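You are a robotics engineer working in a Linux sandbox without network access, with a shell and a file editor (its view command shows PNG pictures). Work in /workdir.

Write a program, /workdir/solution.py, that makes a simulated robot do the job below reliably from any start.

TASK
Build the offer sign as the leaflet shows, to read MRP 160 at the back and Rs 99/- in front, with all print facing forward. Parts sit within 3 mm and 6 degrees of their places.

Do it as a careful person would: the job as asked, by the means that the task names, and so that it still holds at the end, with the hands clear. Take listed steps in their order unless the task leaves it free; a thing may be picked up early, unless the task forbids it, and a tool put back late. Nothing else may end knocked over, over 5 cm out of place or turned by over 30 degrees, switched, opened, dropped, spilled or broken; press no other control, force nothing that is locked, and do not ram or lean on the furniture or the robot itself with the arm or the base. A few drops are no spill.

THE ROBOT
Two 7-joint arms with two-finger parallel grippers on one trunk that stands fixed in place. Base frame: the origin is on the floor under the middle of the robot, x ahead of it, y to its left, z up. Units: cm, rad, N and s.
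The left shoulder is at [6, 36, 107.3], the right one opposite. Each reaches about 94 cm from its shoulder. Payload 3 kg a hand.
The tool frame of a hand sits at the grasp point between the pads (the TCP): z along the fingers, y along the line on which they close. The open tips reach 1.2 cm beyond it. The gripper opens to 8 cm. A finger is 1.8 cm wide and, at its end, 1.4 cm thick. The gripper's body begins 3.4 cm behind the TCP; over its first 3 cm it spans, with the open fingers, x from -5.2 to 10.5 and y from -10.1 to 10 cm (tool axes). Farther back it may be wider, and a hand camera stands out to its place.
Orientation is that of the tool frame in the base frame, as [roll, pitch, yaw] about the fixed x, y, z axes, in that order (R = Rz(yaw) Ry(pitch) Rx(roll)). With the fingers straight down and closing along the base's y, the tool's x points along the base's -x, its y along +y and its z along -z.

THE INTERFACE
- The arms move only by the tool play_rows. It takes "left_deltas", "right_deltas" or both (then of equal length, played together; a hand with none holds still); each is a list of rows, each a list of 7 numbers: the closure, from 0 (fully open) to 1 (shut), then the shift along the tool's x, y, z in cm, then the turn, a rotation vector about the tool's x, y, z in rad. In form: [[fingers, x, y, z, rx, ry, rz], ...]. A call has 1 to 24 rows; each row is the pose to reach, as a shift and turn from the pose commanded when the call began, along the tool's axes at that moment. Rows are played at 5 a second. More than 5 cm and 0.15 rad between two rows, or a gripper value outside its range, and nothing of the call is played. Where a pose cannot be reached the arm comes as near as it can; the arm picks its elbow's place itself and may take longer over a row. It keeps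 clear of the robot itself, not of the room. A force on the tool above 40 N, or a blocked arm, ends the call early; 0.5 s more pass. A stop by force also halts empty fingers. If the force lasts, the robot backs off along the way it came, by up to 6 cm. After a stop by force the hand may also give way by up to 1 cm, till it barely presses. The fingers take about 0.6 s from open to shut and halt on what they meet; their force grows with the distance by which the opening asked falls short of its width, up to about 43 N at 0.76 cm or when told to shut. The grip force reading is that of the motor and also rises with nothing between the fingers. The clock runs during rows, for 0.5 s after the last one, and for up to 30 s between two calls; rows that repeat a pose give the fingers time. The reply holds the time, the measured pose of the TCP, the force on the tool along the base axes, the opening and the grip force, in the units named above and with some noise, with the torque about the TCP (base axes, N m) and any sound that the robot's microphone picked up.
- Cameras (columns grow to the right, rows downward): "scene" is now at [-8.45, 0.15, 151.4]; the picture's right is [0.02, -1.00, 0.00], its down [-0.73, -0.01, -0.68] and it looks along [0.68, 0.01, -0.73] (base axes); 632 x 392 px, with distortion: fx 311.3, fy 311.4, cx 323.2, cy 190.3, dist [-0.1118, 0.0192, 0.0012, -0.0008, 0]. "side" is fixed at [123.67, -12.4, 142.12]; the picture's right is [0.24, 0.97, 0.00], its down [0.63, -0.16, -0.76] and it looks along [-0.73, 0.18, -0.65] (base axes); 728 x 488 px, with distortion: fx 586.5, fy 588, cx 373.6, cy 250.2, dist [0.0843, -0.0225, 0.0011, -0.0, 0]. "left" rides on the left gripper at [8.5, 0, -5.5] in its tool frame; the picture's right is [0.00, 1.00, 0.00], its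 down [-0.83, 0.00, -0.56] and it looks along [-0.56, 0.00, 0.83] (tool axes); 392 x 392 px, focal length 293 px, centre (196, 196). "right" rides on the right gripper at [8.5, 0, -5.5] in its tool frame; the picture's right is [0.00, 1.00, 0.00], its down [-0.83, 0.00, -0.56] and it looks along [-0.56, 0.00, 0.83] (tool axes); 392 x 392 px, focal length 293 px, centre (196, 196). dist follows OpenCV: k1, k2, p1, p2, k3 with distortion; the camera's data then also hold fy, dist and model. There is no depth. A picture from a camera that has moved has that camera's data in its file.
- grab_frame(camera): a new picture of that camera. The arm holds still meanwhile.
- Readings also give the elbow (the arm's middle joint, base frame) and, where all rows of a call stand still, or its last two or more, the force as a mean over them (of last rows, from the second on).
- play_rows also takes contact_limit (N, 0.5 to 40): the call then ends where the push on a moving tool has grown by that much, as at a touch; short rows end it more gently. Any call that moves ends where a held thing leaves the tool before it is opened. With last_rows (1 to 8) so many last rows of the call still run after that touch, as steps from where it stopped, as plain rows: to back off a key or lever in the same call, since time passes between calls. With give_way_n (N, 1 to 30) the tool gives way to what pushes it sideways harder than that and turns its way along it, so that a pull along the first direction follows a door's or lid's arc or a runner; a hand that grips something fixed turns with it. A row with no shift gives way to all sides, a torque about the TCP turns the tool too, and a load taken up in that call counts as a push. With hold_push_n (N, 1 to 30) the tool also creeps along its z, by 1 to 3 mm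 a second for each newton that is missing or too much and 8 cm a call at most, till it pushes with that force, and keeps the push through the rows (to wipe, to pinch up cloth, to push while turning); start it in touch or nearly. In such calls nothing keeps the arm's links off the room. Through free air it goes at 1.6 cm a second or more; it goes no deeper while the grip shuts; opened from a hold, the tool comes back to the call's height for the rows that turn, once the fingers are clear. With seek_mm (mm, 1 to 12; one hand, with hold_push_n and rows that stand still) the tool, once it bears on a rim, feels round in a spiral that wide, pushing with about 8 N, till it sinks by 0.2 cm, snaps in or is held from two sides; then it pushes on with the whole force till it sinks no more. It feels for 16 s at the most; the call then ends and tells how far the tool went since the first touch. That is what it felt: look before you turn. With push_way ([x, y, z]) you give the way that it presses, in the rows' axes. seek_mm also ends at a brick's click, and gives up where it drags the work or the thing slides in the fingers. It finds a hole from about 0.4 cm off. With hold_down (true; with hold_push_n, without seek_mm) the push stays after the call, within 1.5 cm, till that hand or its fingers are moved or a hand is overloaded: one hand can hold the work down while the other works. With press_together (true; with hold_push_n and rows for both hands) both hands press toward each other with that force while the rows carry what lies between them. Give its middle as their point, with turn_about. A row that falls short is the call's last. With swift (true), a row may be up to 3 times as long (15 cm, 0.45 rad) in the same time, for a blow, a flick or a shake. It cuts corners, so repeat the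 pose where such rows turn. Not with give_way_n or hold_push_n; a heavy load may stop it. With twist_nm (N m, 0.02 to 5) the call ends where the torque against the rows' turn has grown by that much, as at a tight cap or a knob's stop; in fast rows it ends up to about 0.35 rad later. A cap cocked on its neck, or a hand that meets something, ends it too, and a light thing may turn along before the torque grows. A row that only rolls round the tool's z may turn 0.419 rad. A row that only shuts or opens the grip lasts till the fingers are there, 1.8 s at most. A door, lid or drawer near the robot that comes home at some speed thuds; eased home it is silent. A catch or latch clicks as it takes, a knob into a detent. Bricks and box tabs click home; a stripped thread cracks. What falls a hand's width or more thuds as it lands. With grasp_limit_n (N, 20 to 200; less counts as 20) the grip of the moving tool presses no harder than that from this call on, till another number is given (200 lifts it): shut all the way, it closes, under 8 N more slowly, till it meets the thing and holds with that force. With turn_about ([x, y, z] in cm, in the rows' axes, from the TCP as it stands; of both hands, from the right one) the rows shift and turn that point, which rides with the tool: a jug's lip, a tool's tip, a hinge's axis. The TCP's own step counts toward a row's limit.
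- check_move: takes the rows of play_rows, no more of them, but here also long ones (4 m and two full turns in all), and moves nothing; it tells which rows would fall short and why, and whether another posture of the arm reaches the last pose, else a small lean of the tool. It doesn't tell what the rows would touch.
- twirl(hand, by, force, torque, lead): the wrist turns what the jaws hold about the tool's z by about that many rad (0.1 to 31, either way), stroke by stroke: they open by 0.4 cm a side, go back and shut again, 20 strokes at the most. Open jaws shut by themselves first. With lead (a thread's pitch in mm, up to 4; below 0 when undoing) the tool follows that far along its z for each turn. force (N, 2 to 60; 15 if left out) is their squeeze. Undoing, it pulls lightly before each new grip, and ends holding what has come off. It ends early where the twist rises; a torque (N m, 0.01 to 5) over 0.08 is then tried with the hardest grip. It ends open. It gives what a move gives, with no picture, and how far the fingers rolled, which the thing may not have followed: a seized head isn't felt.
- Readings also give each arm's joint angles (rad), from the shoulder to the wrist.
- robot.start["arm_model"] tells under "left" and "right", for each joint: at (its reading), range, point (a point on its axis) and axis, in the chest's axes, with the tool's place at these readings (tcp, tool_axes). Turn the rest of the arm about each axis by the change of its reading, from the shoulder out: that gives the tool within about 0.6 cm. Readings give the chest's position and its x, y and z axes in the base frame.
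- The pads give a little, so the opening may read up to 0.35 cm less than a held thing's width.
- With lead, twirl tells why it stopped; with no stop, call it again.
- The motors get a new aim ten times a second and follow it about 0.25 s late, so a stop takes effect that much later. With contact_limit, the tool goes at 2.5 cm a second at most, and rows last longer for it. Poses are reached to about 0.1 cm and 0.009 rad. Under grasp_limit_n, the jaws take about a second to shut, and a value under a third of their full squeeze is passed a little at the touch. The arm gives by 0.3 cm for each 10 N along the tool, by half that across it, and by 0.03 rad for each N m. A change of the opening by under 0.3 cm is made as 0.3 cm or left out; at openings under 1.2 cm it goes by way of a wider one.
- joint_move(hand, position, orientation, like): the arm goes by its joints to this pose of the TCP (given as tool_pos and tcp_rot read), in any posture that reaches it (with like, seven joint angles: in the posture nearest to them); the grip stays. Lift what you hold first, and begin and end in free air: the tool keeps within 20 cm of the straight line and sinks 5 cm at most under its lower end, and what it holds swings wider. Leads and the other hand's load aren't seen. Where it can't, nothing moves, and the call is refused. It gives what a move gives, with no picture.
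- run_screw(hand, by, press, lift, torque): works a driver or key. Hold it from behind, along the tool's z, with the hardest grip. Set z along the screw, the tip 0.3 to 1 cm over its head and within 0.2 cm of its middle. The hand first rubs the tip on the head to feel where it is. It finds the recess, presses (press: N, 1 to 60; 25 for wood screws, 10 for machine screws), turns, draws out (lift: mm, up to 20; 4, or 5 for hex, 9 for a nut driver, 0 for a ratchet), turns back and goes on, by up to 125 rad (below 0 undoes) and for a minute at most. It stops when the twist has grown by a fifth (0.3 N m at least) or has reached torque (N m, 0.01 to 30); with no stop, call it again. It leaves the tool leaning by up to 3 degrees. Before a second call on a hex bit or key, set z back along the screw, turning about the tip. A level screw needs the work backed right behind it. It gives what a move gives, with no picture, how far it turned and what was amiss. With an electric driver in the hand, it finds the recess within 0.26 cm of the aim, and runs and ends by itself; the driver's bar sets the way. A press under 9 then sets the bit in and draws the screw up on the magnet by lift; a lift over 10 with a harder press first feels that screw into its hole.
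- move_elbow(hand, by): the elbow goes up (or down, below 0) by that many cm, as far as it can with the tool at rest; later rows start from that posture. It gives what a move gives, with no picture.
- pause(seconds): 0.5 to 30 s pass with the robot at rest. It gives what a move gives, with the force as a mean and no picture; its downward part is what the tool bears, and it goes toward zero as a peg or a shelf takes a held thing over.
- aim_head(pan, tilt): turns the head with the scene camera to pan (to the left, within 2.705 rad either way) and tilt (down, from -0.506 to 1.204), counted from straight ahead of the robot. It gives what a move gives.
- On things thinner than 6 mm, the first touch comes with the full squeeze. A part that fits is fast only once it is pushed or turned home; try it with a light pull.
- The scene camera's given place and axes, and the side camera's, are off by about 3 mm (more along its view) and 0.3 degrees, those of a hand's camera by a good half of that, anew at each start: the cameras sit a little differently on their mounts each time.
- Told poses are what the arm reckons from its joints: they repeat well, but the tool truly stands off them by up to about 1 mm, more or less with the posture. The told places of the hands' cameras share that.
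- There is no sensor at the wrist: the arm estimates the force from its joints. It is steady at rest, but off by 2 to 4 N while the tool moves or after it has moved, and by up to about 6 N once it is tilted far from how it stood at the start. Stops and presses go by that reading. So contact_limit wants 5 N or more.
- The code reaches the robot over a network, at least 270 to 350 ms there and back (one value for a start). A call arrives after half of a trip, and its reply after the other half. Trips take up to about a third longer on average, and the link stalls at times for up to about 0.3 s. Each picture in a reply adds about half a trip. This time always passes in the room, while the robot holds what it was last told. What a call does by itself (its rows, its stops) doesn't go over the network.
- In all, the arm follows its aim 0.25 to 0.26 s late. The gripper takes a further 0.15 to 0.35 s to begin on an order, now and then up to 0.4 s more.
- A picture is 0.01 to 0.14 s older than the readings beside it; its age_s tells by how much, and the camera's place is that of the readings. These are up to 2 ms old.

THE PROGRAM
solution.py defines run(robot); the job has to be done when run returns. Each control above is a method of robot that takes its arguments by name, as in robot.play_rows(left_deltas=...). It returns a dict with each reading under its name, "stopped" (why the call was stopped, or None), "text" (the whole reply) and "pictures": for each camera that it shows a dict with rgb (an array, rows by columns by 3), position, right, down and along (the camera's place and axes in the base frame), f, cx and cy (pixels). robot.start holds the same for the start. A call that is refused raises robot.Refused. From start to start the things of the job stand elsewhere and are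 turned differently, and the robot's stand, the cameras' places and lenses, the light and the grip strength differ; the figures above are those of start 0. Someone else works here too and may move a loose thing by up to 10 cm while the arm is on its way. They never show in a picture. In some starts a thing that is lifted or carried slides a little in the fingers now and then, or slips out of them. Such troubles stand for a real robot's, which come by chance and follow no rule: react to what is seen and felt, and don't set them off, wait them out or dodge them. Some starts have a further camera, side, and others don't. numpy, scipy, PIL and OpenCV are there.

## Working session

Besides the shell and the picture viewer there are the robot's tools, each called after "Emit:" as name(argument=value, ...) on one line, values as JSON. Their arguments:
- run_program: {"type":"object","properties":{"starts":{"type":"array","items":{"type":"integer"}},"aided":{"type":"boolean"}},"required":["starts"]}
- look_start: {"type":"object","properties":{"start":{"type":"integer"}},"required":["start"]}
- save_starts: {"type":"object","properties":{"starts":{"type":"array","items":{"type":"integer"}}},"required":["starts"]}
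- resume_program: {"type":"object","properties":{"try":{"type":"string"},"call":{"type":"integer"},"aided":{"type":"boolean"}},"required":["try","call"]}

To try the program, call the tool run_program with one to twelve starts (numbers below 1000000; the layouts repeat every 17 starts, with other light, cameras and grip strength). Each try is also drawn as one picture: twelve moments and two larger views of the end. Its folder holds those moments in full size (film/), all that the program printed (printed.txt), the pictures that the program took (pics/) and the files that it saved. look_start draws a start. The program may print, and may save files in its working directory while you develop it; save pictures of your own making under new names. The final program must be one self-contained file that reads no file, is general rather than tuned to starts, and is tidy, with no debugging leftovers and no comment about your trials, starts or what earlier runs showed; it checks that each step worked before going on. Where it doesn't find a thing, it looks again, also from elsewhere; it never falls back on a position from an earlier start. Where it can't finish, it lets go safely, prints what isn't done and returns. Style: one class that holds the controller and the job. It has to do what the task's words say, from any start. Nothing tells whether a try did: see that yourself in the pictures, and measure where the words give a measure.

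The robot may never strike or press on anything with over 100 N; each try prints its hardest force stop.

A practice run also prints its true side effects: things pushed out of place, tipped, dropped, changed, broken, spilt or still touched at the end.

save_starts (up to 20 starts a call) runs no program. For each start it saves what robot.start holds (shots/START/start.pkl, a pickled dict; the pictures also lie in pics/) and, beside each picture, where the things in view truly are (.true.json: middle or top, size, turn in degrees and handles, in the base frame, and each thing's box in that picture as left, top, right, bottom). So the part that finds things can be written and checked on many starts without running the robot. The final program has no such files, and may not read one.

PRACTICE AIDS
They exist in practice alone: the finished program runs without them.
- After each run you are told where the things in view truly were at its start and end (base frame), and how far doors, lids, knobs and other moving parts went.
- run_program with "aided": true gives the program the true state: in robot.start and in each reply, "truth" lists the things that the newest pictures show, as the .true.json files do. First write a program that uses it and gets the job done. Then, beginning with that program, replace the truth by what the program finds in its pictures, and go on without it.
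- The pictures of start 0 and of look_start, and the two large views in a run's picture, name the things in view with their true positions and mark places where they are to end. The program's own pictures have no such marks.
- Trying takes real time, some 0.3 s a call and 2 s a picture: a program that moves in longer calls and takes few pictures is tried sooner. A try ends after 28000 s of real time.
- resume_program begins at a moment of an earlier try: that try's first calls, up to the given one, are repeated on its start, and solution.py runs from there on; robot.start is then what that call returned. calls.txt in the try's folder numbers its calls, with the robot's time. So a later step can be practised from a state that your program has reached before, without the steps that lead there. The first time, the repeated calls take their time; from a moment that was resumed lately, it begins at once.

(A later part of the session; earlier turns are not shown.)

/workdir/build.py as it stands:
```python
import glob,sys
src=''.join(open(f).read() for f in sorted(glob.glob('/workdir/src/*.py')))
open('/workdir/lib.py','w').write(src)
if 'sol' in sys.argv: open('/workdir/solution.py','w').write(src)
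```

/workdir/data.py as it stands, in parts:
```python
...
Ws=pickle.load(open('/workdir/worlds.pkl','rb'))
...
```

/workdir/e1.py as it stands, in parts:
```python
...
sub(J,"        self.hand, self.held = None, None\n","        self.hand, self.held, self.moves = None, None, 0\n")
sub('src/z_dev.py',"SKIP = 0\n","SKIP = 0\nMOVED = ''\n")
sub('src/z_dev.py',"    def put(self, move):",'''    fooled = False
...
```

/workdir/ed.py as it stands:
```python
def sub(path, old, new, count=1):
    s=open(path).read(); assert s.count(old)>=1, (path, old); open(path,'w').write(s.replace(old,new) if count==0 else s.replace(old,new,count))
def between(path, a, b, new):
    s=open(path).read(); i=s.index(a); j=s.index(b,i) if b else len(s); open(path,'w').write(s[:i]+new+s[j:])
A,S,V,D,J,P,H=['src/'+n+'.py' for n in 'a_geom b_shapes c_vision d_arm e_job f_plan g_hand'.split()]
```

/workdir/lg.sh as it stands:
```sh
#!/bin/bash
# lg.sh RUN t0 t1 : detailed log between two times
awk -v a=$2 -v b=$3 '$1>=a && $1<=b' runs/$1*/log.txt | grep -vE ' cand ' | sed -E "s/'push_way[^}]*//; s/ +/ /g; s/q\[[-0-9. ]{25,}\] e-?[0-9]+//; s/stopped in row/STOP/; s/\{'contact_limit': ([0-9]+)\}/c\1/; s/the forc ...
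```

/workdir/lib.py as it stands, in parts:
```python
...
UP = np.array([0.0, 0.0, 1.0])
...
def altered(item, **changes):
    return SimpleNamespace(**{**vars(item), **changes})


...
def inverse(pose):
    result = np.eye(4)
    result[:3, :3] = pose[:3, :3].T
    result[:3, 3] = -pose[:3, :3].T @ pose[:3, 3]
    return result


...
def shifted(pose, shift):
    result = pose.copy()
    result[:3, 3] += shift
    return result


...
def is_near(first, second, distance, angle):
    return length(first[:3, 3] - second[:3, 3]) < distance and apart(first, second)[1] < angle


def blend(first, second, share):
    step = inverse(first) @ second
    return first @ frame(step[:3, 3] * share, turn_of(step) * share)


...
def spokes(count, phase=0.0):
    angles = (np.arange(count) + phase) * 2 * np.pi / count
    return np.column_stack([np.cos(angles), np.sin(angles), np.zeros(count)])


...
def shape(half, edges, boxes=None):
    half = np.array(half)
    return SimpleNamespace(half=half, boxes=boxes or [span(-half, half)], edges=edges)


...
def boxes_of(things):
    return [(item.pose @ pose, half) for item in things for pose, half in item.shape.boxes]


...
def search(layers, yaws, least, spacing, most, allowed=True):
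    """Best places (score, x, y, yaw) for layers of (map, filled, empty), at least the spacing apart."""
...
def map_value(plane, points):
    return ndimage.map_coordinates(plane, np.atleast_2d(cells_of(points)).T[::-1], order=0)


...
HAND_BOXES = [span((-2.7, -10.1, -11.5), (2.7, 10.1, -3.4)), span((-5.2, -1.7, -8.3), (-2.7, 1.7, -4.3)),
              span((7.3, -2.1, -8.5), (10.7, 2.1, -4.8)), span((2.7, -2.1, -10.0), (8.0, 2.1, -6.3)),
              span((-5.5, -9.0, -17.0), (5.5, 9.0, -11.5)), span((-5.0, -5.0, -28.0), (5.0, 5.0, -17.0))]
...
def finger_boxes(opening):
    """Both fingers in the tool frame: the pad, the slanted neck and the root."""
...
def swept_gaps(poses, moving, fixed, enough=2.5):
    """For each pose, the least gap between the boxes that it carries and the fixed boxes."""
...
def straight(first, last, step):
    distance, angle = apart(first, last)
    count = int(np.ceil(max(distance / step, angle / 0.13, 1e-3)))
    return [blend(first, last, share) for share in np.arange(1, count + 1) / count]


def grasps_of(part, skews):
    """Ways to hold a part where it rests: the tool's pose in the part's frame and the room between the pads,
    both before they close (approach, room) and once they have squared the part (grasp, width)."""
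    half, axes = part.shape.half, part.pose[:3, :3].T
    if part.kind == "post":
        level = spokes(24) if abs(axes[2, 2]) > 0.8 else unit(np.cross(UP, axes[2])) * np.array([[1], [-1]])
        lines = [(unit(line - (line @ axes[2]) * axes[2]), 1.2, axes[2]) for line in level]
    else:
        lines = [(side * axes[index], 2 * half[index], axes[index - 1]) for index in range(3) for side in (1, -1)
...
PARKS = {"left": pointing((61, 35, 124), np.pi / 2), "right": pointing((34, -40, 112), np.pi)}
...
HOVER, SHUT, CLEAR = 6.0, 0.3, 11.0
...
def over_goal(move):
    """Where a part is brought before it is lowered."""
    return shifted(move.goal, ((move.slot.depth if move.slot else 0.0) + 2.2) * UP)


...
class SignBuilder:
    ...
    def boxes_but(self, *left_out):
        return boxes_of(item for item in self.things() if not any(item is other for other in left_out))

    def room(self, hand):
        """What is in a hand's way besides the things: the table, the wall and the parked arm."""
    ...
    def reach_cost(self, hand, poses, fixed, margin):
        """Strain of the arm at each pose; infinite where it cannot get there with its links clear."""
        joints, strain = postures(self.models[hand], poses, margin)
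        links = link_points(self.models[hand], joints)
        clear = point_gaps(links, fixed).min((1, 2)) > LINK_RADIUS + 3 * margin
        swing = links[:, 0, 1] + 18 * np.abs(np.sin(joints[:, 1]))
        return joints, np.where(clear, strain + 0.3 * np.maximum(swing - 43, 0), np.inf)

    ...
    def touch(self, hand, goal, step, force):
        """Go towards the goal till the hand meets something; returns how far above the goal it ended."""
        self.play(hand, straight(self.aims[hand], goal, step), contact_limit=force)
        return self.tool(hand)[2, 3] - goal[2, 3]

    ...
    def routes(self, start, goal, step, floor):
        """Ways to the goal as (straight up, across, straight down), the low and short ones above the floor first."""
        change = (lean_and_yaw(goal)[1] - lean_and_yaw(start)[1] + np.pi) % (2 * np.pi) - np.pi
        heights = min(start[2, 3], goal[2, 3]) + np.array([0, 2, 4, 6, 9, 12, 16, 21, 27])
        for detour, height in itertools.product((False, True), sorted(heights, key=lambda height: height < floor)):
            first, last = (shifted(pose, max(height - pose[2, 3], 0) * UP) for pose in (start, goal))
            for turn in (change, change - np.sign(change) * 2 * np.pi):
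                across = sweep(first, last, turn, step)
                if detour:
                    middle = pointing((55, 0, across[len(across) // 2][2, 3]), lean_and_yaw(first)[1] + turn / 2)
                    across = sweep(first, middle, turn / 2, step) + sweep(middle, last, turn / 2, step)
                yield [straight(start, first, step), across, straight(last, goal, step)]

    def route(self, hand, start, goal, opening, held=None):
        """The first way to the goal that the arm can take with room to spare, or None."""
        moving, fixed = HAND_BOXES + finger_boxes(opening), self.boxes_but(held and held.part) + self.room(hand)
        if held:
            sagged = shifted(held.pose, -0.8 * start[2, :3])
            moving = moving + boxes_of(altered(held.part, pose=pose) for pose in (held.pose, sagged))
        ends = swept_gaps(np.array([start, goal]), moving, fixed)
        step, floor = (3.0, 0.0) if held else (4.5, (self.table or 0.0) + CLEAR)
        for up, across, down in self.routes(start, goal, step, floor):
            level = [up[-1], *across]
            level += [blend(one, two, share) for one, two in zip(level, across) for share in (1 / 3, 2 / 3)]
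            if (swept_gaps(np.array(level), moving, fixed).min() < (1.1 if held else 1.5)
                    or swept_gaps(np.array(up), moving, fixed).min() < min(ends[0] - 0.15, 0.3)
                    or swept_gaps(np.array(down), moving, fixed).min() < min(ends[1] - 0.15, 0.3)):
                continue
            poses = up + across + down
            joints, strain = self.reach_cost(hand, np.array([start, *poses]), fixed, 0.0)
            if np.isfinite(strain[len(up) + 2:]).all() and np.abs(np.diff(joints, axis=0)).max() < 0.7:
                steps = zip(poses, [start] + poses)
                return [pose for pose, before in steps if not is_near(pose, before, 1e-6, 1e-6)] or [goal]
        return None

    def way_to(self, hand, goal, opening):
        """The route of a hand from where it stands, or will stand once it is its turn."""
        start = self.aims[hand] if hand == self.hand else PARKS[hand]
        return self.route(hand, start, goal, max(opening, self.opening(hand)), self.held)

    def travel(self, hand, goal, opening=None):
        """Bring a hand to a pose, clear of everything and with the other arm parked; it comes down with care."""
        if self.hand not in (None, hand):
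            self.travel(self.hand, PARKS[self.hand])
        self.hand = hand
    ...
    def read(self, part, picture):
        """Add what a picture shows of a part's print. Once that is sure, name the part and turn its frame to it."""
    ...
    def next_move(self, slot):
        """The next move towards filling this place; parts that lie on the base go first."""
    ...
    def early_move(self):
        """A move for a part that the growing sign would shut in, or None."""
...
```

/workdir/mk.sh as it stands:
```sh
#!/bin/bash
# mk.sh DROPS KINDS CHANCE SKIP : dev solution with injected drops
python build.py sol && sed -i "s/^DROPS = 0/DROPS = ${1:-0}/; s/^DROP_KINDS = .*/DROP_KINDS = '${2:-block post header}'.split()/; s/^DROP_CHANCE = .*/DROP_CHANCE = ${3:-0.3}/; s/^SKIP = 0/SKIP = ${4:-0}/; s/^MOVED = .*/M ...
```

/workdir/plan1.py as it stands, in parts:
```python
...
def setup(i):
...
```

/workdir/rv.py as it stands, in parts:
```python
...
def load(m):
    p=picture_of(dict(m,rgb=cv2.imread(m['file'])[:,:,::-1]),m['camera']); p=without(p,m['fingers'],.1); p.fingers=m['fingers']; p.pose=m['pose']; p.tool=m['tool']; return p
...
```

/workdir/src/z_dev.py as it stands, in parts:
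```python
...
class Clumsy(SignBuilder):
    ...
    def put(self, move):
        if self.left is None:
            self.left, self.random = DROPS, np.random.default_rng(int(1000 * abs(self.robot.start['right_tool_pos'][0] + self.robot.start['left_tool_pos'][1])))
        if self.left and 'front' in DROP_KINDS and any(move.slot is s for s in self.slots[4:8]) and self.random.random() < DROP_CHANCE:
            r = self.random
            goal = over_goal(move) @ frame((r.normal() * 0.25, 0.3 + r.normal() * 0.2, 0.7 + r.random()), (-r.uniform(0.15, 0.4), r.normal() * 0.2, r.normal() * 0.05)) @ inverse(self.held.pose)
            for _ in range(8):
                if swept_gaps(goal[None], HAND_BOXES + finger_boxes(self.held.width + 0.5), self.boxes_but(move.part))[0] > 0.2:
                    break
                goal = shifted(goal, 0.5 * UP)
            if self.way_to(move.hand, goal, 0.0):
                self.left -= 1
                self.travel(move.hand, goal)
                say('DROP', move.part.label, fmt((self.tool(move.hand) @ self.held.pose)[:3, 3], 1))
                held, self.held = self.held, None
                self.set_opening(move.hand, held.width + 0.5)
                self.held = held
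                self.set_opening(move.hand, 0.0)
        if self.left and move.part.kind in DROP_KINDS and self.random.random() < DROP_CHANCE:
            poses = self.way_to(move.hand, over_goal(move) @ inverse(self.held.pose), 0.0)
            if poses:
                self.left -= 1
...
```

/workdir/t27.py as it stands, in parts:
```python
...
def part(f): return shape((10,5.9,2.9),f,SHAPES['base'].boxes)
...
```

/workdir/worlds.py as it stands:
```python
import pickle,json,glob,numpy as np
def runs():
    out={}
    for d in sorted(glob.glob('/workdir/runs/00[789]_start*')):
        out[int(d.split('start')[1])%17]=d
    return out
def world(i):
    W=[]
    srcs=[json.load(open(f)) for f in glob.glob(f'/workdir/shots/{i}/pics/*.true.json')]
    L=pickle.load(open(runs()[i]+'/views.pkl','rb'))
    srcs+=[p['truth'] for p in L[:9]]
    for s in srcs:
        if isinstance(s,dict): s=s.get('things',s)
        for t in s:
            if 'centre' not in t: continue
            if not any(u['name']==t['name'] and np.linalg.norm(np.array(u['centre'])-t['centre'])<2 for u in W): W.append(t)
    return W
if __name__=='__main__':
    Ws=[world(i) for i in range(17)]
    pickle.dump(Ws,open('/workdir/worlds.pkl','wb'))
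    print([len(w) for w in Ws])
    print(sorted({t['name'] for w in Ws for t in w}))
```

```bash
cd /workdir && for d in runs/035*; do echo "== $d"; grep -E 'SETBACK|DROP|ODD|TRUE|END|MOVE' $d/log.txt | sed -E 's/ +/ /g; s/ err .*//; s/<-.*\///; s/ cost / c/; s/to table \[[^]]*\]/T/; s/to slot/S/; s/the part slipped out of the fingers.*/slip/; s/MOVE //; s/right/r/; s/left/l/; s/lean //' | cut -c1-90 | uniq -f2 | sed -n '/DROP\|SETBACK/,/post [lr]/p' | tr '\n' '|'; echo; done
```

```text
== runs/035_start120
 309.0 DROP Rs [48.3 13.5 81.8]| 312.9 SETBACK slip| 410.6 ODD block green None [49.0 14.7 76.9] up[0.84 -0.54 -0.07]| 410.6 TRUE green word block [49.4, 14.5, 76.9] 90| 410.6 None r T w4.6/4.6 c28.7 9->40| 500.1 None r T w1.8/1.8 c14.0 30->60| 510.1 SETBACK the green block is not where it should be confirm| 578.3 ODD block green Rs [63.2 -13.6 74.9] up[-0.00 -1.00 0.00]| 578.3 Rs r T w2.8/2.8 c19.7 30->60| 642.1 Rs r S w2.8/2.8 c1.1 0->0| 684.5 9 r S w1.8/1.8 c4.8 0->0| 708.2 DROP 9 [47.4 9.1 82.0]| 711.7 SETBACK slip| 772.2 ODD block yellow 9 [48.1 9.9 78.0] up[0.43 -0.51 0.75]| 772.2 TRUE green word block [48.3, 13.8, 77.3] 8| 772.2 0 l T w1.8/1.8 c0.7 0->0| 871.3 1 l T w1.8/1.8 c0.8 0->0| 957.1 Rs r T w1.8/1.8 c2.5 0->0|1006.1 9 r T w2.8/2.8 c16.1 36->60|1020.5 SETBACK the r arm was stopped: stopped in row 3 (right hand): the force on the tool|1090.6 ODD block yellow 9 [47.9 9.4 78.0] up[0.36 -0.47 0.81]|1090.6 9 r T w2.8/2.8 c16.4 21->30|1142.4 MRP l S w1.8/1.8 c1.3 0->0|1179.6 1 l S w1.8/1.8 c0.8 0->0|1206.7 6 l S w1.8/1.8 c0.7 0->0|1261.6 Rs r S w2.8/2.8 c1.5 0->0|1306.0 9 r S w1.8/1.8 c3.8 0->0|1338.3 9 l T w1.8/1.8 c7.2 0->0|1382.7 9 r S w1.8/1.8 c4.2 0->0|1430.2 /- l S w1.8/1.8 c4.6 0->0|1459.8 DROP /- [44.4 0.9 82.3]|1463.9 SETBACK slip|1527.7 ODD block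 yellow None [37.8 -0.1 75.0] up[-0.00 1.00 -0.00]|1527.7 None r T w2.8/2.8 c22.9 0->0|1602.6 None r T w2.8/2.8 c15.8 30->60|1665.9 /- r T w1.8/1.8 c30.5 40->50|1705.6 /- r T w1.8/1.8 c20.0 30->60|1752.6 /- r S w1.8/1.8 c4.1 0->0|1791.4 post r S w1.2/1.2 c0.5 0->0|
== runs/035_start121
 384.5 SETBACK slip| 493.6 ODD header green None [60.2 18.3 77.1] up[-0.00 -0.00 1.00]| 493.6 ODD block white 0 [69.9 -2.8 74.9] up[-0.00 -1.00 -0.00]| 493.6 0 l T w4.6/4.6 c21.4 0->0| 535.2 0 l T w2.8/2.8 c18.5 30->60| 573.1 0 l S w1.8/1.8 c0.7 0->0| 607.6 Rs l S w2.8/2.8 c3.6 10->10| 634.9 DROP Rs [57.1 3.9 82.0]| 638.5 SETBACK slip| 742.0 ODD header green None [60.3 18.2 77.2] up[-0.00 -0.00 1.00]| 742.0 ODD block green Rs [60.1 5.7 77.4] up[-1.00 0.00 0.00]| 742.0 Rs l T w4.6/4.6 c21.8 10->10| 802.5 Rs l T w1.8/1.8 c17.1 30->60| 843.2 Rs l S w2.8/2.8 c1.1 0->0| 868.4 DROP Rs [57.4 3.9 84.5]| 872.5 SETBACK slip| 982.4 ODD header green None [60.3 18.2 77.2] up[-0.00 -0.00 1.00]| 982.4 ODD block green Rs [58.0 -2.4 75.4] up[-1.00 0.00 -0.00]| 982.4 Rs r T w4.6/4.6 c18.5 0->0|1021.1 Rs r T w1.8/1.8 c18.5 30->60|1057.6 Rs l S w2.8/2.8 c1.5 0->0|1101.1 9 l S w1.8/1.8 c3.8 0->0|1133.7 DROP 9 [61.3 3.7 81.2]|1137.6 SETBACK slip|1243.0 ODD header green None [60.3 18.3 77.2] up[-0.00 -0.00 1.00]|1243.0 9 r T w2.8/2.8 c29.0 60->60|1277.7 9 r S w1.8/1.8 c3.8 0->0|1307.6 9 r S w1.8/1.8 c4.5 0->0|1343.7 /- l S w1.8/2.2 c8.9 0->0|1389.6 post l S w1.2/1.2 c0.5 0->0|1403.8 SETBACK slip|1503.3 ODD header green None [60.3 18.2 77.2] up[-0.00 -0.00 1.00]|1503.3 post l S w1.2/1.2 c0.9 0->0|
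== runs/035_start122
 391.0 DROP 9 [63.2 7.1 83.4]| 394.6 SETBACK slip| 462.2 ODD block yellow 9 [72.1 -0.8 74.9] up[0.00 -1.00 -0.00]| 462.2 9 l T w2.8/2.8 c20.9 0->0| 506.3 9 l T w2.8/2.8 c21.6 30->60| 537.5 9 l S w1.8/1.8 c3.8 0->0| 602.2 DROP /- [67.7 6.8 82.3]| 605.6 SETBACK slip| 667.8 post l S w1.2/1.2 c0.9 0->0|
== runs/035_start123
 363.6 DROP Rs [56.6 -1.4 81.4]| 367.4 SETBACK slip| 449.5 ODD block green Rs [60.0 -1.7 77.4] up[-1.00 0.00 -0.00]| 449.5 Rs l T w4.6/4.6 c20.8 10->10| 497.4 Rs r T w1.8/1.8 c17.5 30->60| 527.7 SETBACK slip| 592.5 ODD block green None [55.8 -14.6 75.0] up[0.00 1.00 -0.00]| 592.5 None r T w2.8/2.8 c16.1 30->60| 687.5 Rs l S w1.8/1.8 c4.2 0->0| 722.4 SETBACK slip| 781.3 TRUE green word block [62.3, -95.5, 0.9] 90| 781.3 SETBACK the green block Rs is not to be seen <- next_move| 863.9 TRUE green word block [62.3, -95.5, 0.9] 90| 863.9 SETBACK the green block Rs is not to be seen <- next_move| 941.5 TRUE green word block [62.3, -95.5, 0.9] 90| 941.5 SETBACK the green block Rs is not to be seen <- next_move|1017.6 TRUE green word block [62.3, -95.5, 0.9] 90|1017.6 SETBACK the green block Rs is not to be seen <- next_move|1093.9 TRUE green word block [62.3, -95.5, 0.9] 90|1093.9 SETBACK the green block Rs is not to be seen <- next_move|1167.9 TRUE green word block [62.3, -95.5, 0.9] 90|1167.9 SETBACK the green block Rs is not to be seen <- next_move|1182.5 END|
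== runs/035_start124
 260.0 DROP Rs [55.6 2.9 81.6]| 263.7 SETBACK slip| 324.7 ODD block green Rs [58.7 2.5 77.3] up[-1.00 0.00 -0.00]| 324.7 BLEACH r T w2.4/2.4 c14.0 30->30| 388.5 Rs l T w4.6/4.6 c20.1 10->10| 436.0 Rs r T w1.8/1.8 c17.5 30->60| 453.1 SETBACK the green block Rs is not where it should be confirm| 513.2 ODD block green Rs [81.0 -11.5 75.3] up[-1.00 0.00 -0.00]| 513.2 Rs r T w1.8/1.8 c17.5 30->60| 570.1 Rs l S w2.8/2.8 c1.5 0->0| 611.2 9 l S w1.8/1.8 c4.2 0->0| 640.8 DROP 9 [60.0 2.5 81.3]| 644.6 SETBACK slip| 709.1 ODD block yellow None [59.1 -4.0 74.9] up[0.00 1.00 0.00]| 709.1 9 l T w2.8/2.8 c7.7 0->0| 765.2 9 l S w1.8/1.8 c3.8 0->0| 790.6 DROP 9 [59.8 2.5 82.2]| 794.2 SETBACK slip| 912.9 ODD block yellow None [59.1 -5.3 74.8] up[0.00 1.00 0.00]| 912.9 ODD block yellow None [59.1 -2.4 75.3] up[-1.00 -0.00 -0.00]| 912.9 None r T w4.6/4.6 c20.6 10->10| 960.3 9 r T w1.8/1.8 c19.7 30->60|1008.0 9 r S w1.8/1.8 c3.8 0->0|1052.3 None r T w2.8/5.2 c17.9 30->60|1131.6 9 r S w1.8/1.8 c3.8 0->0|1177.2 /- l T w2.8/2.8 c9.2 10->10|1216.2 /- r S w1.8/1.8 c4.2 0->0|1260.9 post l S w1.2/1.2 c0.9 0->0|
== runs/035_start80
 274.0 DROP Rs [58.9 -13.6 81.4]| 278.0 SETBACK slip| 342.9 ODD block green None [63.0 -11.5 75.0] up[0.00 1.00 0.00]| 342.9 None r T w4.6/4.6 c21.8 0->0| 408.1 None r T w2.8/2.8 c15.8 30->60| 454.8 Rs r S w2.8/2.8 c1.2 0->0| 480.8 DROP Rs [59.0 -13.3 82.2]| 484.4 SETBACK slip| 542.3 ODD block green Rs [59.0 -13.6 77.1] up[0.87 -0.02 0.50]| 542.3 Rs l T w4.6/5.4 c24.4 30->0| 587.4 Rs r T w1.8/1.8 c18.5 30->60| 620.0 SETBACK slip| 681.4 ODD block green None [62.8 -5.1 74.9] up[0.00 1.00 -0.00]| 681.4 None l T w4.6/4.6 c21.9 0->0| 754.2 None r T w2.8/2.8 c16.2 30->60| 831.0 Rs l S w2.8/2.8 c1.8 0->0| 868.4 9 l S w1.8/1.8 c4.0 0->0| 891.0 DROP 9 [57.4 -8.6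 81.7]| 894.6 SETBACK slip| 955.6 ODD block yellow 9 [64.2 -7.0 74.9] up[-0.00 -1.00 -0.00]| 955.6 9 r S w1.8/1.8 c3.8 0->0| 987.8 SETBACK slip|1052.1 ODD block yellow 9 [64.2 -7.0 74.9] up[-0.00 -1.00 -0.00]|1052.1 ODD block yellow 9 [73.2 -2.0 74.9] up[-0.00 -1.00 0.00]|1052.1 9 l T w2.8/2.8 c22.0 0->0|1109.8 9 l T w2.8/2.8 c22.4 30->60|1154.0 9 l S w1.8/1.8 c3.8 0->0|1192.1 9 l T w4.6/4.6 c21.4 0->0|1230.8 9 l T w2.8/2.8 c21.6 30->60|1272.8 9 l S w1.8/1.8 c3.8 0->0|1311.0 /- r S w1.8/1.8 c4.2 0->0|1347.6 post r S w1.2/1.2 c0.6 0->0|
```

```bash
cd /workdir && ./lg.sh 035_start123 700 726 140; echo; ./lg.sh 035_start120 1006 1021 140; echo;  ./lg.sh 035_start124 436 454 140
```

```text
 700.9 r 8 [34.04 -39.93 112.02] o8.02 g0 F[-1 2 -1]  
 704.0 l 7 [56.13 11.61 105.32] o3.19 g0 F[-0 0 -1]  
 707.0 l 7 [51.13 -11.94 86.59] o3.19 g0 F[-2 0 -1]  
 709.4 l 1 c10 [51.11 -12.03 84.55] o3.19 g0 F[-1 -0 -0]  
 709.4 pic 93
 709.4 base q[0.94] moved [-0.00 0.02 0.00][-0.0 -0.0 -0.0] err [-0.04 0.07 0.03] yaw -0.5 tilt 0.0/0
 709.4 confirm Rs q[1.00] moved [-0.04 0.03 -0.00][0.0 -0.0 -1.0] err [-0.04 0.02 0.02] yaw 0.5 tilt 0.0/0
 712.4 l 4 c8 [51.04 -12.03 80.60] o3.19 g0 F[0 0 0]  
 712.4 pic 94
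 712.4 confirm Rs q[0.99] moved [0.04 0.00 -0.04][0.0 0.0 -0.1] err [0.01 0.02 -0.03] yaw 0.4 tilt 0.0/0
 714.7 l 3 c8 [51.03 -12.01 78.57] o3.19 g0 F[-0 0 1]  
 714.7 pic 95
 714.7 confirm Rs q[0.99] moved [-0.00 -0.01 0.01][0.0 0.0 0.0] err [0.00 0.01 -0.01] yaw 0.4 tilt 0.0/0
 717.3 l 3 [51.04 -12.02 78.59] o1.71 g37 F[-0 0 1]  
 718.6 l 2 [51.05 -12.05 79.84] o1.71 g37 F[-1 0 -2]  
 718.6 pic 96
 718.6 hold Rs q[1.00] moved [-0.00 0.01 0.01][0.3 0.1 -0.0] err [0.02 -0.03 0.05] yaw 0.3 tilt 0.2/0
 722.4 l 10 [52.69 -8.65 85.90] o0.00 g28 F[-0 -0 -2]  STOP 10 (left hand): the held thing left the tool; the comma 
 722.4 SETBACK the part slipped out of the fingers <- put/travel
 724.2 l 3 [52.68 -8.64 85.89] o1.41 g0 F[-0 0 -2]  thud

1006.1 r 6 [75.06 0.40 83.88] o3.11 g0 F[1 1 -2]  
1006.1 pic 141
1006.1 confirm Rs q[1.00] moved [-0.00 -0.20 -0.00][-0.0 0.0 0.2] err [-0.00 0.00 0.04] yaw -0.2 tilt 0.0/0
1006.1 MOVE 9 right to table [75.0 -12.0 76.3] w2.8/2.8 cost 16.1 lean 36->60
1009.6 r 8 [65.98 4.64 85.90] o3.11 g0 F[2 1 -1]  
1011.9 r 7 [56.82 8.94 86.03] o3.11 g0 F[2 -1 -1]  
1014.1 r 7 [47.67 13.23 85.97] o3.11 g0 F[2 -0 -0]  
1015.4 r 1 c10 [47.66 13.20 84.89] o3.11 g0 F[0 -0 -0]  
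1015.4 pic 142
1015.4 base q[0.87] moved [0.01 0.03 0.02][0.0 -0.0 -0.1] err [0.01 0.02 0.06] yaw -0.5 tilt 0.0/0
1015.4 confirm 9 q[0.69] moved [-0.05 -0.30 0.20][3.4 -1.6 -2.8] err [0.11 0.22 0.44] yaw 9.0 tilt 38.5/36
1018.4 r 4 c8 [47.79 11.06 81.47] o3.11 g0 F[0 0 0]  
1018.4 pic 143
1018.4 confirm 9 q[0.75] moved [-0.02 -0.05 -0.11][1.4 -1.7 -5.7] err [0.08 0.17 0.33] yaw 2.6 tilt 36.3/36
1020.5 r 3 c8 [47.80 10.90 80.95] o3.11 g0 F[-1 1 1]  STOP 3 (right hand): touch
1020.5 SETBACK the right arm was stopped: STOP 3 (right hand): touch

 436.0 l 6 [71.97 -8.97 81.95] o5.98 g0 F[1 0 -2]  
 436.0 pic 67
 436.0 base q[0.79] moved [0.02 -0.00 -0.01][0.0 0.0 -0.0] err [0.03 0.03 -0.07] yaw -0.4 tilt 0.0/0
 436.0 confirm Rs q[0.98] moved [0.02 -0.02 -0.01][0.0 0.0 -0.1] err [0.02 -0.02 -0.07] yaw -90.3 tilt 90.0/90
 436.0 MOVE Rs right to table [69.0 -9.0 76.2] w1.8/1.8 cost 17.5 lean 30->60
 443.2 l 8 [66.80 11.53 103.76] o5.98 g0 F[0 -0 -1]  
 445.6 l 8 [60.97 35.09 123.96] o5.98 g0 F[0 0 -1]  
 448.2 r 8 [52.94 -25.14 99.07] o3.20 g0 F[-1 -0 1]  
 450.7 r 8 [71.85 -10.27 86.36] o3.20 g0 F[-1 0 1]  
 453.1 r 1 c10 [71.90 -10.32 82.25] o3.20 g0 F[-2 -0 1]  
 453.1 pic 68
 453.1 base q[0.82] moved [0.02 0.09 -0.01][-0.0 0.0 0.2] err [0.03 0.12 -0.07] yaw -0.2 tilt 0.0/0
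 453.1 confirm Rs q[0.02] moved [0.01 -0.01 -0.00][-0.0 0.0 -0.0] err [-8.98 2.58 -0.07] yaw -87.2 tilt 90.0/90
 453.1 SETBACK the green block Rs is not where it should be <- pick/confirm
```

```bash
cd /workdir && cat > slips.py <<'E'
import re,glob,numpy as np
rows=[]
for f in sorted(glob.glob('runs/*/log.txt')):
    L=open(f).read().splitlines(); lab=None; inj=False
    for i,l in enumerate(L):
        m=re.search(r'MOVE (\S+) (left|right)',l)
        if m: lab=m.group(1); inj=False
        if ' DROP ' in l and 'moved' not in l: inj=True
        if 'SETBACK the part slipped' in l and lab not in('post','BLEACH'):
            m=re.search(r'\[([-\d.]+) ([-\d.]+) ([-\d.]+)\]',L[i-1].split('}')[-1]); 
            if not m: continue
            p=np.array(m.groups(),float); q=None; seen=False
            for k in L[i+1:]:
                if 'MOVE' in k or ('SETBACK' in k and seen): break
                seen|='SURVEY' in k
                m=re.search(r'(?:ODD block \S+ \S+|TRUE .*block) \[([-\d.]+),? ([-\d.]+),? ([-\d.]+)\]',k)
                if m:
                    c=np.array(m.groups(),float)
                    if q is None or np.linalg.norm(c-p)<np.linalg.norm(q-p): q=c
            rows.append((inj,p[2],None if q is None else np.linalg.norm((q-p)[:2]),f[5:-8],l.split()[0],l.split('/')[-1]))
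for inj in (False,True):
    R=sorted((r for r in rows if r[0]==inj),key=lambda r:r[1]); print('injected' if inj else 'natural',len(R))
    print(' '.join('%.0f:%s%s'%(r[1],'-' if r[2] is None else '%.0f'%r[2],'' if inj else r[5][0]) for r in R))
E
python slips.py
```

```text
natural 30
79:1  79:2  80:1t 81:-l 81:3t 81:4t 81:1l 82:2t 83:4t 83:4t 84:3t 84:5t 85:3  85:8t 85:-  85:8t 85:5t 86:87t 86:2t 88:5t 88:9t 88:20t 88:3t 89:8t 90:8t 91:5t 91:3t 91:12t 91:10t 91:9t
injected 50
78:0 78:1 79:0 79:0 80:- 82:5 83:3 83:3 83:1 83:- 84:7 84:5 84:1 84:3 84:0 84:7 84:0 84:1 84:6 84:7 85:- 85:5 85:- 85:7 85:3 85:5 85:5 85:13 85:10 86:12 86:7 86:7 86:13 86:2 86:10 86:1 87:1 87:42 88:46 88:- 88:12 88:16 88:4 88:147 91:- 91:15 91:- 92:4 92:- 92:13
```

```bash
cd /workdir && cat > risk.py <<'E'
# risk.py: carry paths of the 17 layouts -> chance that a part that falls on the way leaves the table
from plan1 import *
import copy,os
def risk(B,part,held,poses):
    P=np.array([p@held for p in poses]); fall=np.maximum(P[:,2,3]-np.abs(P[:,2,:3])@part.shape.half-74,.1)
    ways=spokes(12); d=np.arange(.5,40,1.)
    pts=P[:,None,None,:3,3]+ways[None,:,None]*d[None,None,:,None]
    off=(map_value(B.inside,pts.reshape(-1,3)).reshape(pts.shape[:3])<=0)&(pts[...,1]<22)&(pts[...,0]<86)
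    first=np.where(off.any(2),d[off.argmax(2)],99)
    return np.exp(-(first/(.95*fall[:,None]))**1.4).mean(1),fall
if not os.path.exists('carries.pkl'):
    out=[]
    for i in range(17):
        B=setup(i); B.aims['right']=PARKS['right']
        def do(m):
            S=copy.copy(B); S.parts=[altered(p) for p in B.parts]; S.slots=None; S.robot=None
            out.append((i,S,[p is m.part for p in B.parts].index(True),m.hand,shifted(m.part.pose@m.grasp,(3.5 if m.part.kind=='post' else 1.3)*UP),over_goal(m)@m.grasp,m.width,inverse(m.grasp)))
            m.part.pose=m.goal; B.hand=m.hand; B.aims[m.hand]=shifted(m.goal@m.grasp,HOVER*UP)
            if m.slot: m.slot.part=m.part
        for _ in range(6):
            m=B.early_move()
            if not m: break
            do(m)
        for s in B.slots:
            while not s.part: do(B.next_move(s))
    pickle.dump(out,open('carries.pkl','wb'))
tot=[]; t0=time.time()
for i,B,k,h,a,b,w,held in pickle.load(open('carries.pkl','rb')):
    p=B.parts[k]; poses=B.route(h,a,b,w,SimpleNamespace(part=p,pose=held))
    if poses is None: print('none',i,p.label); continue
    assert all(is_near(x,y,4.9,.149) for x,y in zip([a]+poses,poses))
    r,fall=risk(B,p,held,poses); tot.append((i,p.kind,r.sum(),len(r),fall.sum(),r.mean()))
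for kind in('block','post','header'):
    T=np.array([t[2:] for t in tot if t[1]==kind]); print(kind,len(T),'rows %.1f'%T[:,1].mean(),'fall %.1f'%(T[:,2].sum()/T[:,1].sum()),'risk/row %.4f'%(T[:,0].sum()/T[:,1].sum()),'risk/carry %.4f'%T[:,3].mean())
print(' '.join('%d:%.3f'%(i,np.mean([t[5] for t in tot if t[0]==i and t[1]=='block'])) for i in range(17)),'t%.0f'%(time.time()-t0))
E
time python risk.py
```

```text
block 157 rows 19.8 fall 8.6 risk/row 0.0346 risk/carry 0.0309
post 34 rows 18.3 fall 8.6 risk/row 0.0058 risk/carry 0.0046
header 18 rows 18.3 fall 14.1 risk/row 0.0602 risk/carry 0.0546
0:0.049 1:0.026 2:0.022 3:0.014 4:0.029 5:0.027 6:0.023 7:0.027 8:0.030 9:0.045 10:0.031 11:0.026 12:0.075 13:0.024 14:0.027 15:0.030 16:0.024 t24
real	5m0.155s
user	4m57.138s
sys	0m1.003s
```

```bash
cd /workdir && cp -r src src_ctx9a && python - <<'E'
from ed import *
between(J,'    def route(self','    def way_to','''    def route(self, hand, start, goal, opening, held=None):
        """The first way to the goal that the arm can take with room to spare, or None. A part is carried low."""
        moving, fixed = HAND_BOXES + finger_boxes(opening), self.boxes_but(held and held.part) + self.room(hand)
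        if held:
            sagged = shifted(held.pose, -0.8 * start[2, :3])
            moving = moving + boxes_of(altered(held.part, pose=pose) for pose in (held.pose, sagged))
        step, floor, margin = (3.0, 0.0, 1.1) if held else (4.5, (self.table or 0.0) + CLEAR, 1.5)
        for across in self.routes(start, goal, step, floor):
            poses = self.passage(hand, start, across, goal, step, moving, fixed, margin)
            if poses and held:
                low = lowered(across, start[2, 3], goal[2, 3], moving, fixed, margin + 0.1)
                return self.passage(hand, start, low, goal, step, moving, fixed, margin) or poses
            if poses:
                return poses
        return None

    def passage(self, hand, start, across, goal, step, moving, fixed, margin):
        """The poses straight up, across and straight down to the goal, if the arm can pass through them; or None."""
        up, down = straight(start, across[0], step), straight(across[-1], goal, step)
        level = across + [blend(one, two, share) for one, two in zip(across, across[1:]) for share in (1 / 3, 2 / 3)]
        ends = np.minimum(swept_gaps(np.array([start, goal]), moving, fixed) - 0.15, 0.3)
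        if any(swept_gaps(np.array(poses), moving, fixed).min() < least
               for poses, least in ((level, margin), (up, ends[0]), (down, ends[1]))):
            return None
        poses = up + across[1:] + down
        joints, strain = self.reach_cost(hand, np.array([start, *poses]), fixed, 0.0)
        if np.isinf(strain[len(up) + 2:]).any() or np.abs(np.diff(joints, axis=0)).max() > 0.7:
            return None
        return [pose for pose, before in zip(poses, [start] + poses) if not is_near(pose, before, 1e-6, 1e-6)] or [goal]

''')
sub(J,'''        """Ways to the goal as (straight up, across, straight down), the low and short ones above the floor first."""''','''        """Ways across from over the start to over the goal, the low and short ones above the floor first."""''')
sub(J,'''                yield [straight(start, first, step), across, straight(last, goal, step)]''','''                yield [first, *across]''')
sub(D,'''def grasps_of(''','''def lowered(poses, first, last, moving, fixed, margin):
    """The way through these poses, with each only as high as it needs to be; its ends no lower than these heights."""
    heights, drops = np.array(poses)[:, 2, 3], np.arange(0.5, 16, 0.5)
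    gaps = swept_gaps(np.array([shifted(pose, -drop * UP) for pose in poses for drop in drops]), moving, fixed, margin)
    free = ndimage.minimum_filter1d(0.5 * np.cumprod(gaps.reshape(len(poses), -1) >= margin, 1).sum(1), 3)
    lows, index = np.maximum(heights - free, min(first, last)), np.arange(len(poses))
    lows[[0, -1]] = np.maximum(lows[[0, -1]], (first, last))
    lows = (lows - 2.5 * np.abs(index - index[:, None])).max(1)
    return [shifted(pose, (low - pose[2, 3]) * UP) for pose, low in zip(poses, lows)]


def grasps_of(''')
E
python build.py; time python risk.py
```

```text
block 157 rows 18.1 fall 6.2 risk/row 0.0107 risk/carry 0.0100
post 34 rows 17.1 fall 6.9 risk/row 0.0039 risk/carry 0.0032
header 18 rows 14.6 fall 11.1 risk/row 0.0293 risk/carry 0.0272
0:0.023 1:0.005 2:0.008 3:0.005 4:0.005 5:0.006 6:0.007 7:0.010 8:0.014 9:0.008 10:0.004 11:0.009 12:0.029 13:0.010 14:0.013 15:0.009 16:0.006 t45
real	0m45.292s
user	0m43.781s
sys	0m0.676s
```

```bash
cd /workdir && python - <<'E'
from ed import *
between(D,'def lowered(','def grasps_of(','''def kept_low(poses, first, last, moving, fixed, margin):
    """A level way made to begin at the first height and to climb only when it has to, to the last height at least."""
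    height, drops = poses[0][2, 3], np.arange(0.5, 16, 0.5)
    gaps = swept_gaps(np.array([shifted(pose, -drop * UP) for pose in poses for drop in drops]), moving, fixed, margin)
    free = ndimage.minimum_filter1d(0.5 * np.cumprod(gaps.reshape(len(poses), -1) >= margin, 1).sum(1), 3)
    heights, ramp = np.maximum.accumulate(np.maximum(height - free, first)), 2.5 * np.arange(len(poses))
    heights[-1] = max(heights[-1], last)
    heights = np.maximum.accumulate((heights - ramp)[::-1])[::-1] + ramp
    return [shifted(pose, (low - height) * UP) for pose, low in zip(poses, heights)]


''')
sub(J,'low = lowered(','low = kept_low(')
E
python build.py; python risk.py; python - <<'E'
from data import *
for i in range(17):
    print(i,[(t['name'],t['centre'],t.get('size')) for t in Ws[i] if not any(k in t['name'] for k in ('block','sign','holder'))][:2])
E
```

```text
block 157 rows 18.4 fall 6.5 risk/row 0.0123 risk/carry 0.0113
post 34 rows 17.1 fall 7.0 risk/row 0.0043 risk/carry 0.0034
header 18 rows 14.8 fall 11.5 risk/row 0.0313 risk/carry 0.0282
0:0.027 1:0.005 2:0.008 3:0.005 4:0.006 5:0.006 6:0.010 7:0.010 8:0.014 9:0.009 10:0.004 11:0.013 12:0.032 13:0.011 14:0.013 15:0.012 16:0.007 t44
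0 [('soap', [97.0, -6.0, 75.3], [5.8, 3.6, 1.9]), ('stain bar', [97.0, 13.8, 75.3], [5.6, 3.2, 1.8])]
1 [('soap', [87.0, -11.0, 75.3], [5.8, 3.6, 1.9]), ('polish tin', [87.0, 2.2, 75.3], [4.6, 4.6, 1.8])]
2 [('soap', [97.0, -6.0, 75.3], [5.8, 3.6, 1.9]), ('stain bar', [97.0, 13.8, 75.3], [5.6, 3.2, 1.8])]
3 [('soap', [97.0, -6.0, 75.3], [5.8, 3.6, 1.9]), ('stain bar', [97.0, 13.8, 75.3], [5.6, 3.2, 1.8])]
4 [('soap', [97.0, -11.0, 75.3], [5.8, 3.6, 1.9]), ('nail brush', [97.0, 15.4, 75.3], [5.8, 2.6, 1.8])]
5 [('soap', [97.0, -6.0, 75.3], [5.8, 3.6, 1.9]), ('stain bar', [97.0, 13.8, 75.3], [5.6, 3.2, 1.8])]
6 [('nail brush', [92.0, 20.4, 75.3], [5.8, 2.6, 1.8]), ('soap', [92.0, -6.0, 75.3], [5.8, 3.6, 1.9])]
7 [('soap', [97.0, -11.0, 75.3], [5.8, 3.6, 1.9]), ('nail brush', [97.0, 15.4, 75.3], [5.8, 2.6, 1.8])]
8 [('soap', [92.0, -11.0, 75.3], [5.8, 3.6, 1.9]), ('nail brush', [92.0, 15.4, 75.3], [5.8, 2.6, 1.8])]
9 [('soap', [87.0, -11.0, 75.3], [5.8, 3.6, 1.9]), ('polish tin', [87.0, 2.2, 75.3], [4.6, 4.6, 1.8])]
10 [('soap', [97.0, -11.0, 75.3], [5.8, 3.6, 1.9]), ('nail brush', [97.0, 15.4, 75.3], [5.8, 2.6, 1.8])]
11 [('soap', [92.0, -11.0, 75.3], [5.8, 3.6, 1.9]), ('nail brush', [92.0, 15.4, 75.3], [5.8, 2.6, 1.8])]
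12 [('soap', [87.0, -11.0, 75.3], [5.8, 3.6, 1.9]), ('polish tin', [87.0, 2.2, 75.3], [4.6, 4.6, 1.8])]
13 [('soap', [87.0, -11.0, 75.3], [5.8, 3.6, 1.9]), ('polish tin', [87.0, 2.2, 75.3], [4.6, 4.6, 1.8])]
14 [('soap', [97.0, -6.0, 75.3], [5.8, 3.6, 1.9]), ('stain bar', [97.0, 13.8, 75.3], [5.6, 3.2, 1.8])]
15 [('soap', [97.0, -1.0, 75.3], [5.8, 3.6, 1.9]), ('stain bar', [97.0, 18.8, 75.3], [5.6, 3.2, 1.8])]
16 [('soap', [97.0, -11.0, 75.3], [5.8, 3.6, 1.9]), ('nail brush', [97.0, 15.4, 75.3], [5.8, 2.6, 1.8])]
```

```bash
cd /workdir && python - <<'E'
from ed import *
sub('src/z_dev.py','(r.normal() * 0.25, 0.3 + r.normal() * 0.2, 0.7 + r.random()), (-r.uniform(0.15, 0.4), r.normal() * 0.2, r.normal() * 0.05))','(r.normal() * 0.25, 0.45 + r.normal() * 0.15, -1.3), (-r.uniform(0.1, 0.35), r.normal() * 0.15, r.normal() * 0.03))')
sub('src/z_dev.py','self.slots[4:8])','self.slots[5:8])')
sub('src/z_dev.py','''            if self.way_to(move.hand, goal, 0.0):
                self.left -= 1
                self.travel(move.hand, goal)
''','''            if self.way_to(move.hand, shifted(goal, 2 * UP), 0.0):
                self.left -= 1
                self.travel(move.hand, shifted(goal, 2 * UP))
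                self.touch(move.hand, goal, 0.5, 8)
''')
sub('src/z_dev.py','goal = shifted(goal, 0.5 * UP)','goal = shifted(goal, 0.3 * UP)')
sub('src/z_dev.py','for _ in range(8):\n                if swept','for _ in range(18):\n                if swept')
E
cat > sm3.sh <<'E'
#!/bin/bash
for d in runs/$1*; do echo "== $d"; grep -E 'SETBACK|DROP|ODD|TRUE|END|MOVE' $d/log.txt | grep -v 'ODD header green None.* 1.00\]' | sed -E 's/ +/ /g; s/ err .*//; s/<-.*\///; s/ cost / c/; s/to table \[[^]]*\]/T/; s/to slot/S/; s/the part slipped out of the fingers.*/slip/; s/MOVE //; s/right/r/; s/left/l/; s/lean //; s/ 0->0//; s/\.[0-9] / /' | cut -c1-80 | grep -vE ' S w[0-9.]*/[0-9.]* c[0-9]\.' | tr '\n' '|'; echo; done
E
chmod +x sm3.sh; ./mk.sh 3 front 0.7
```

```text
(no output)
```

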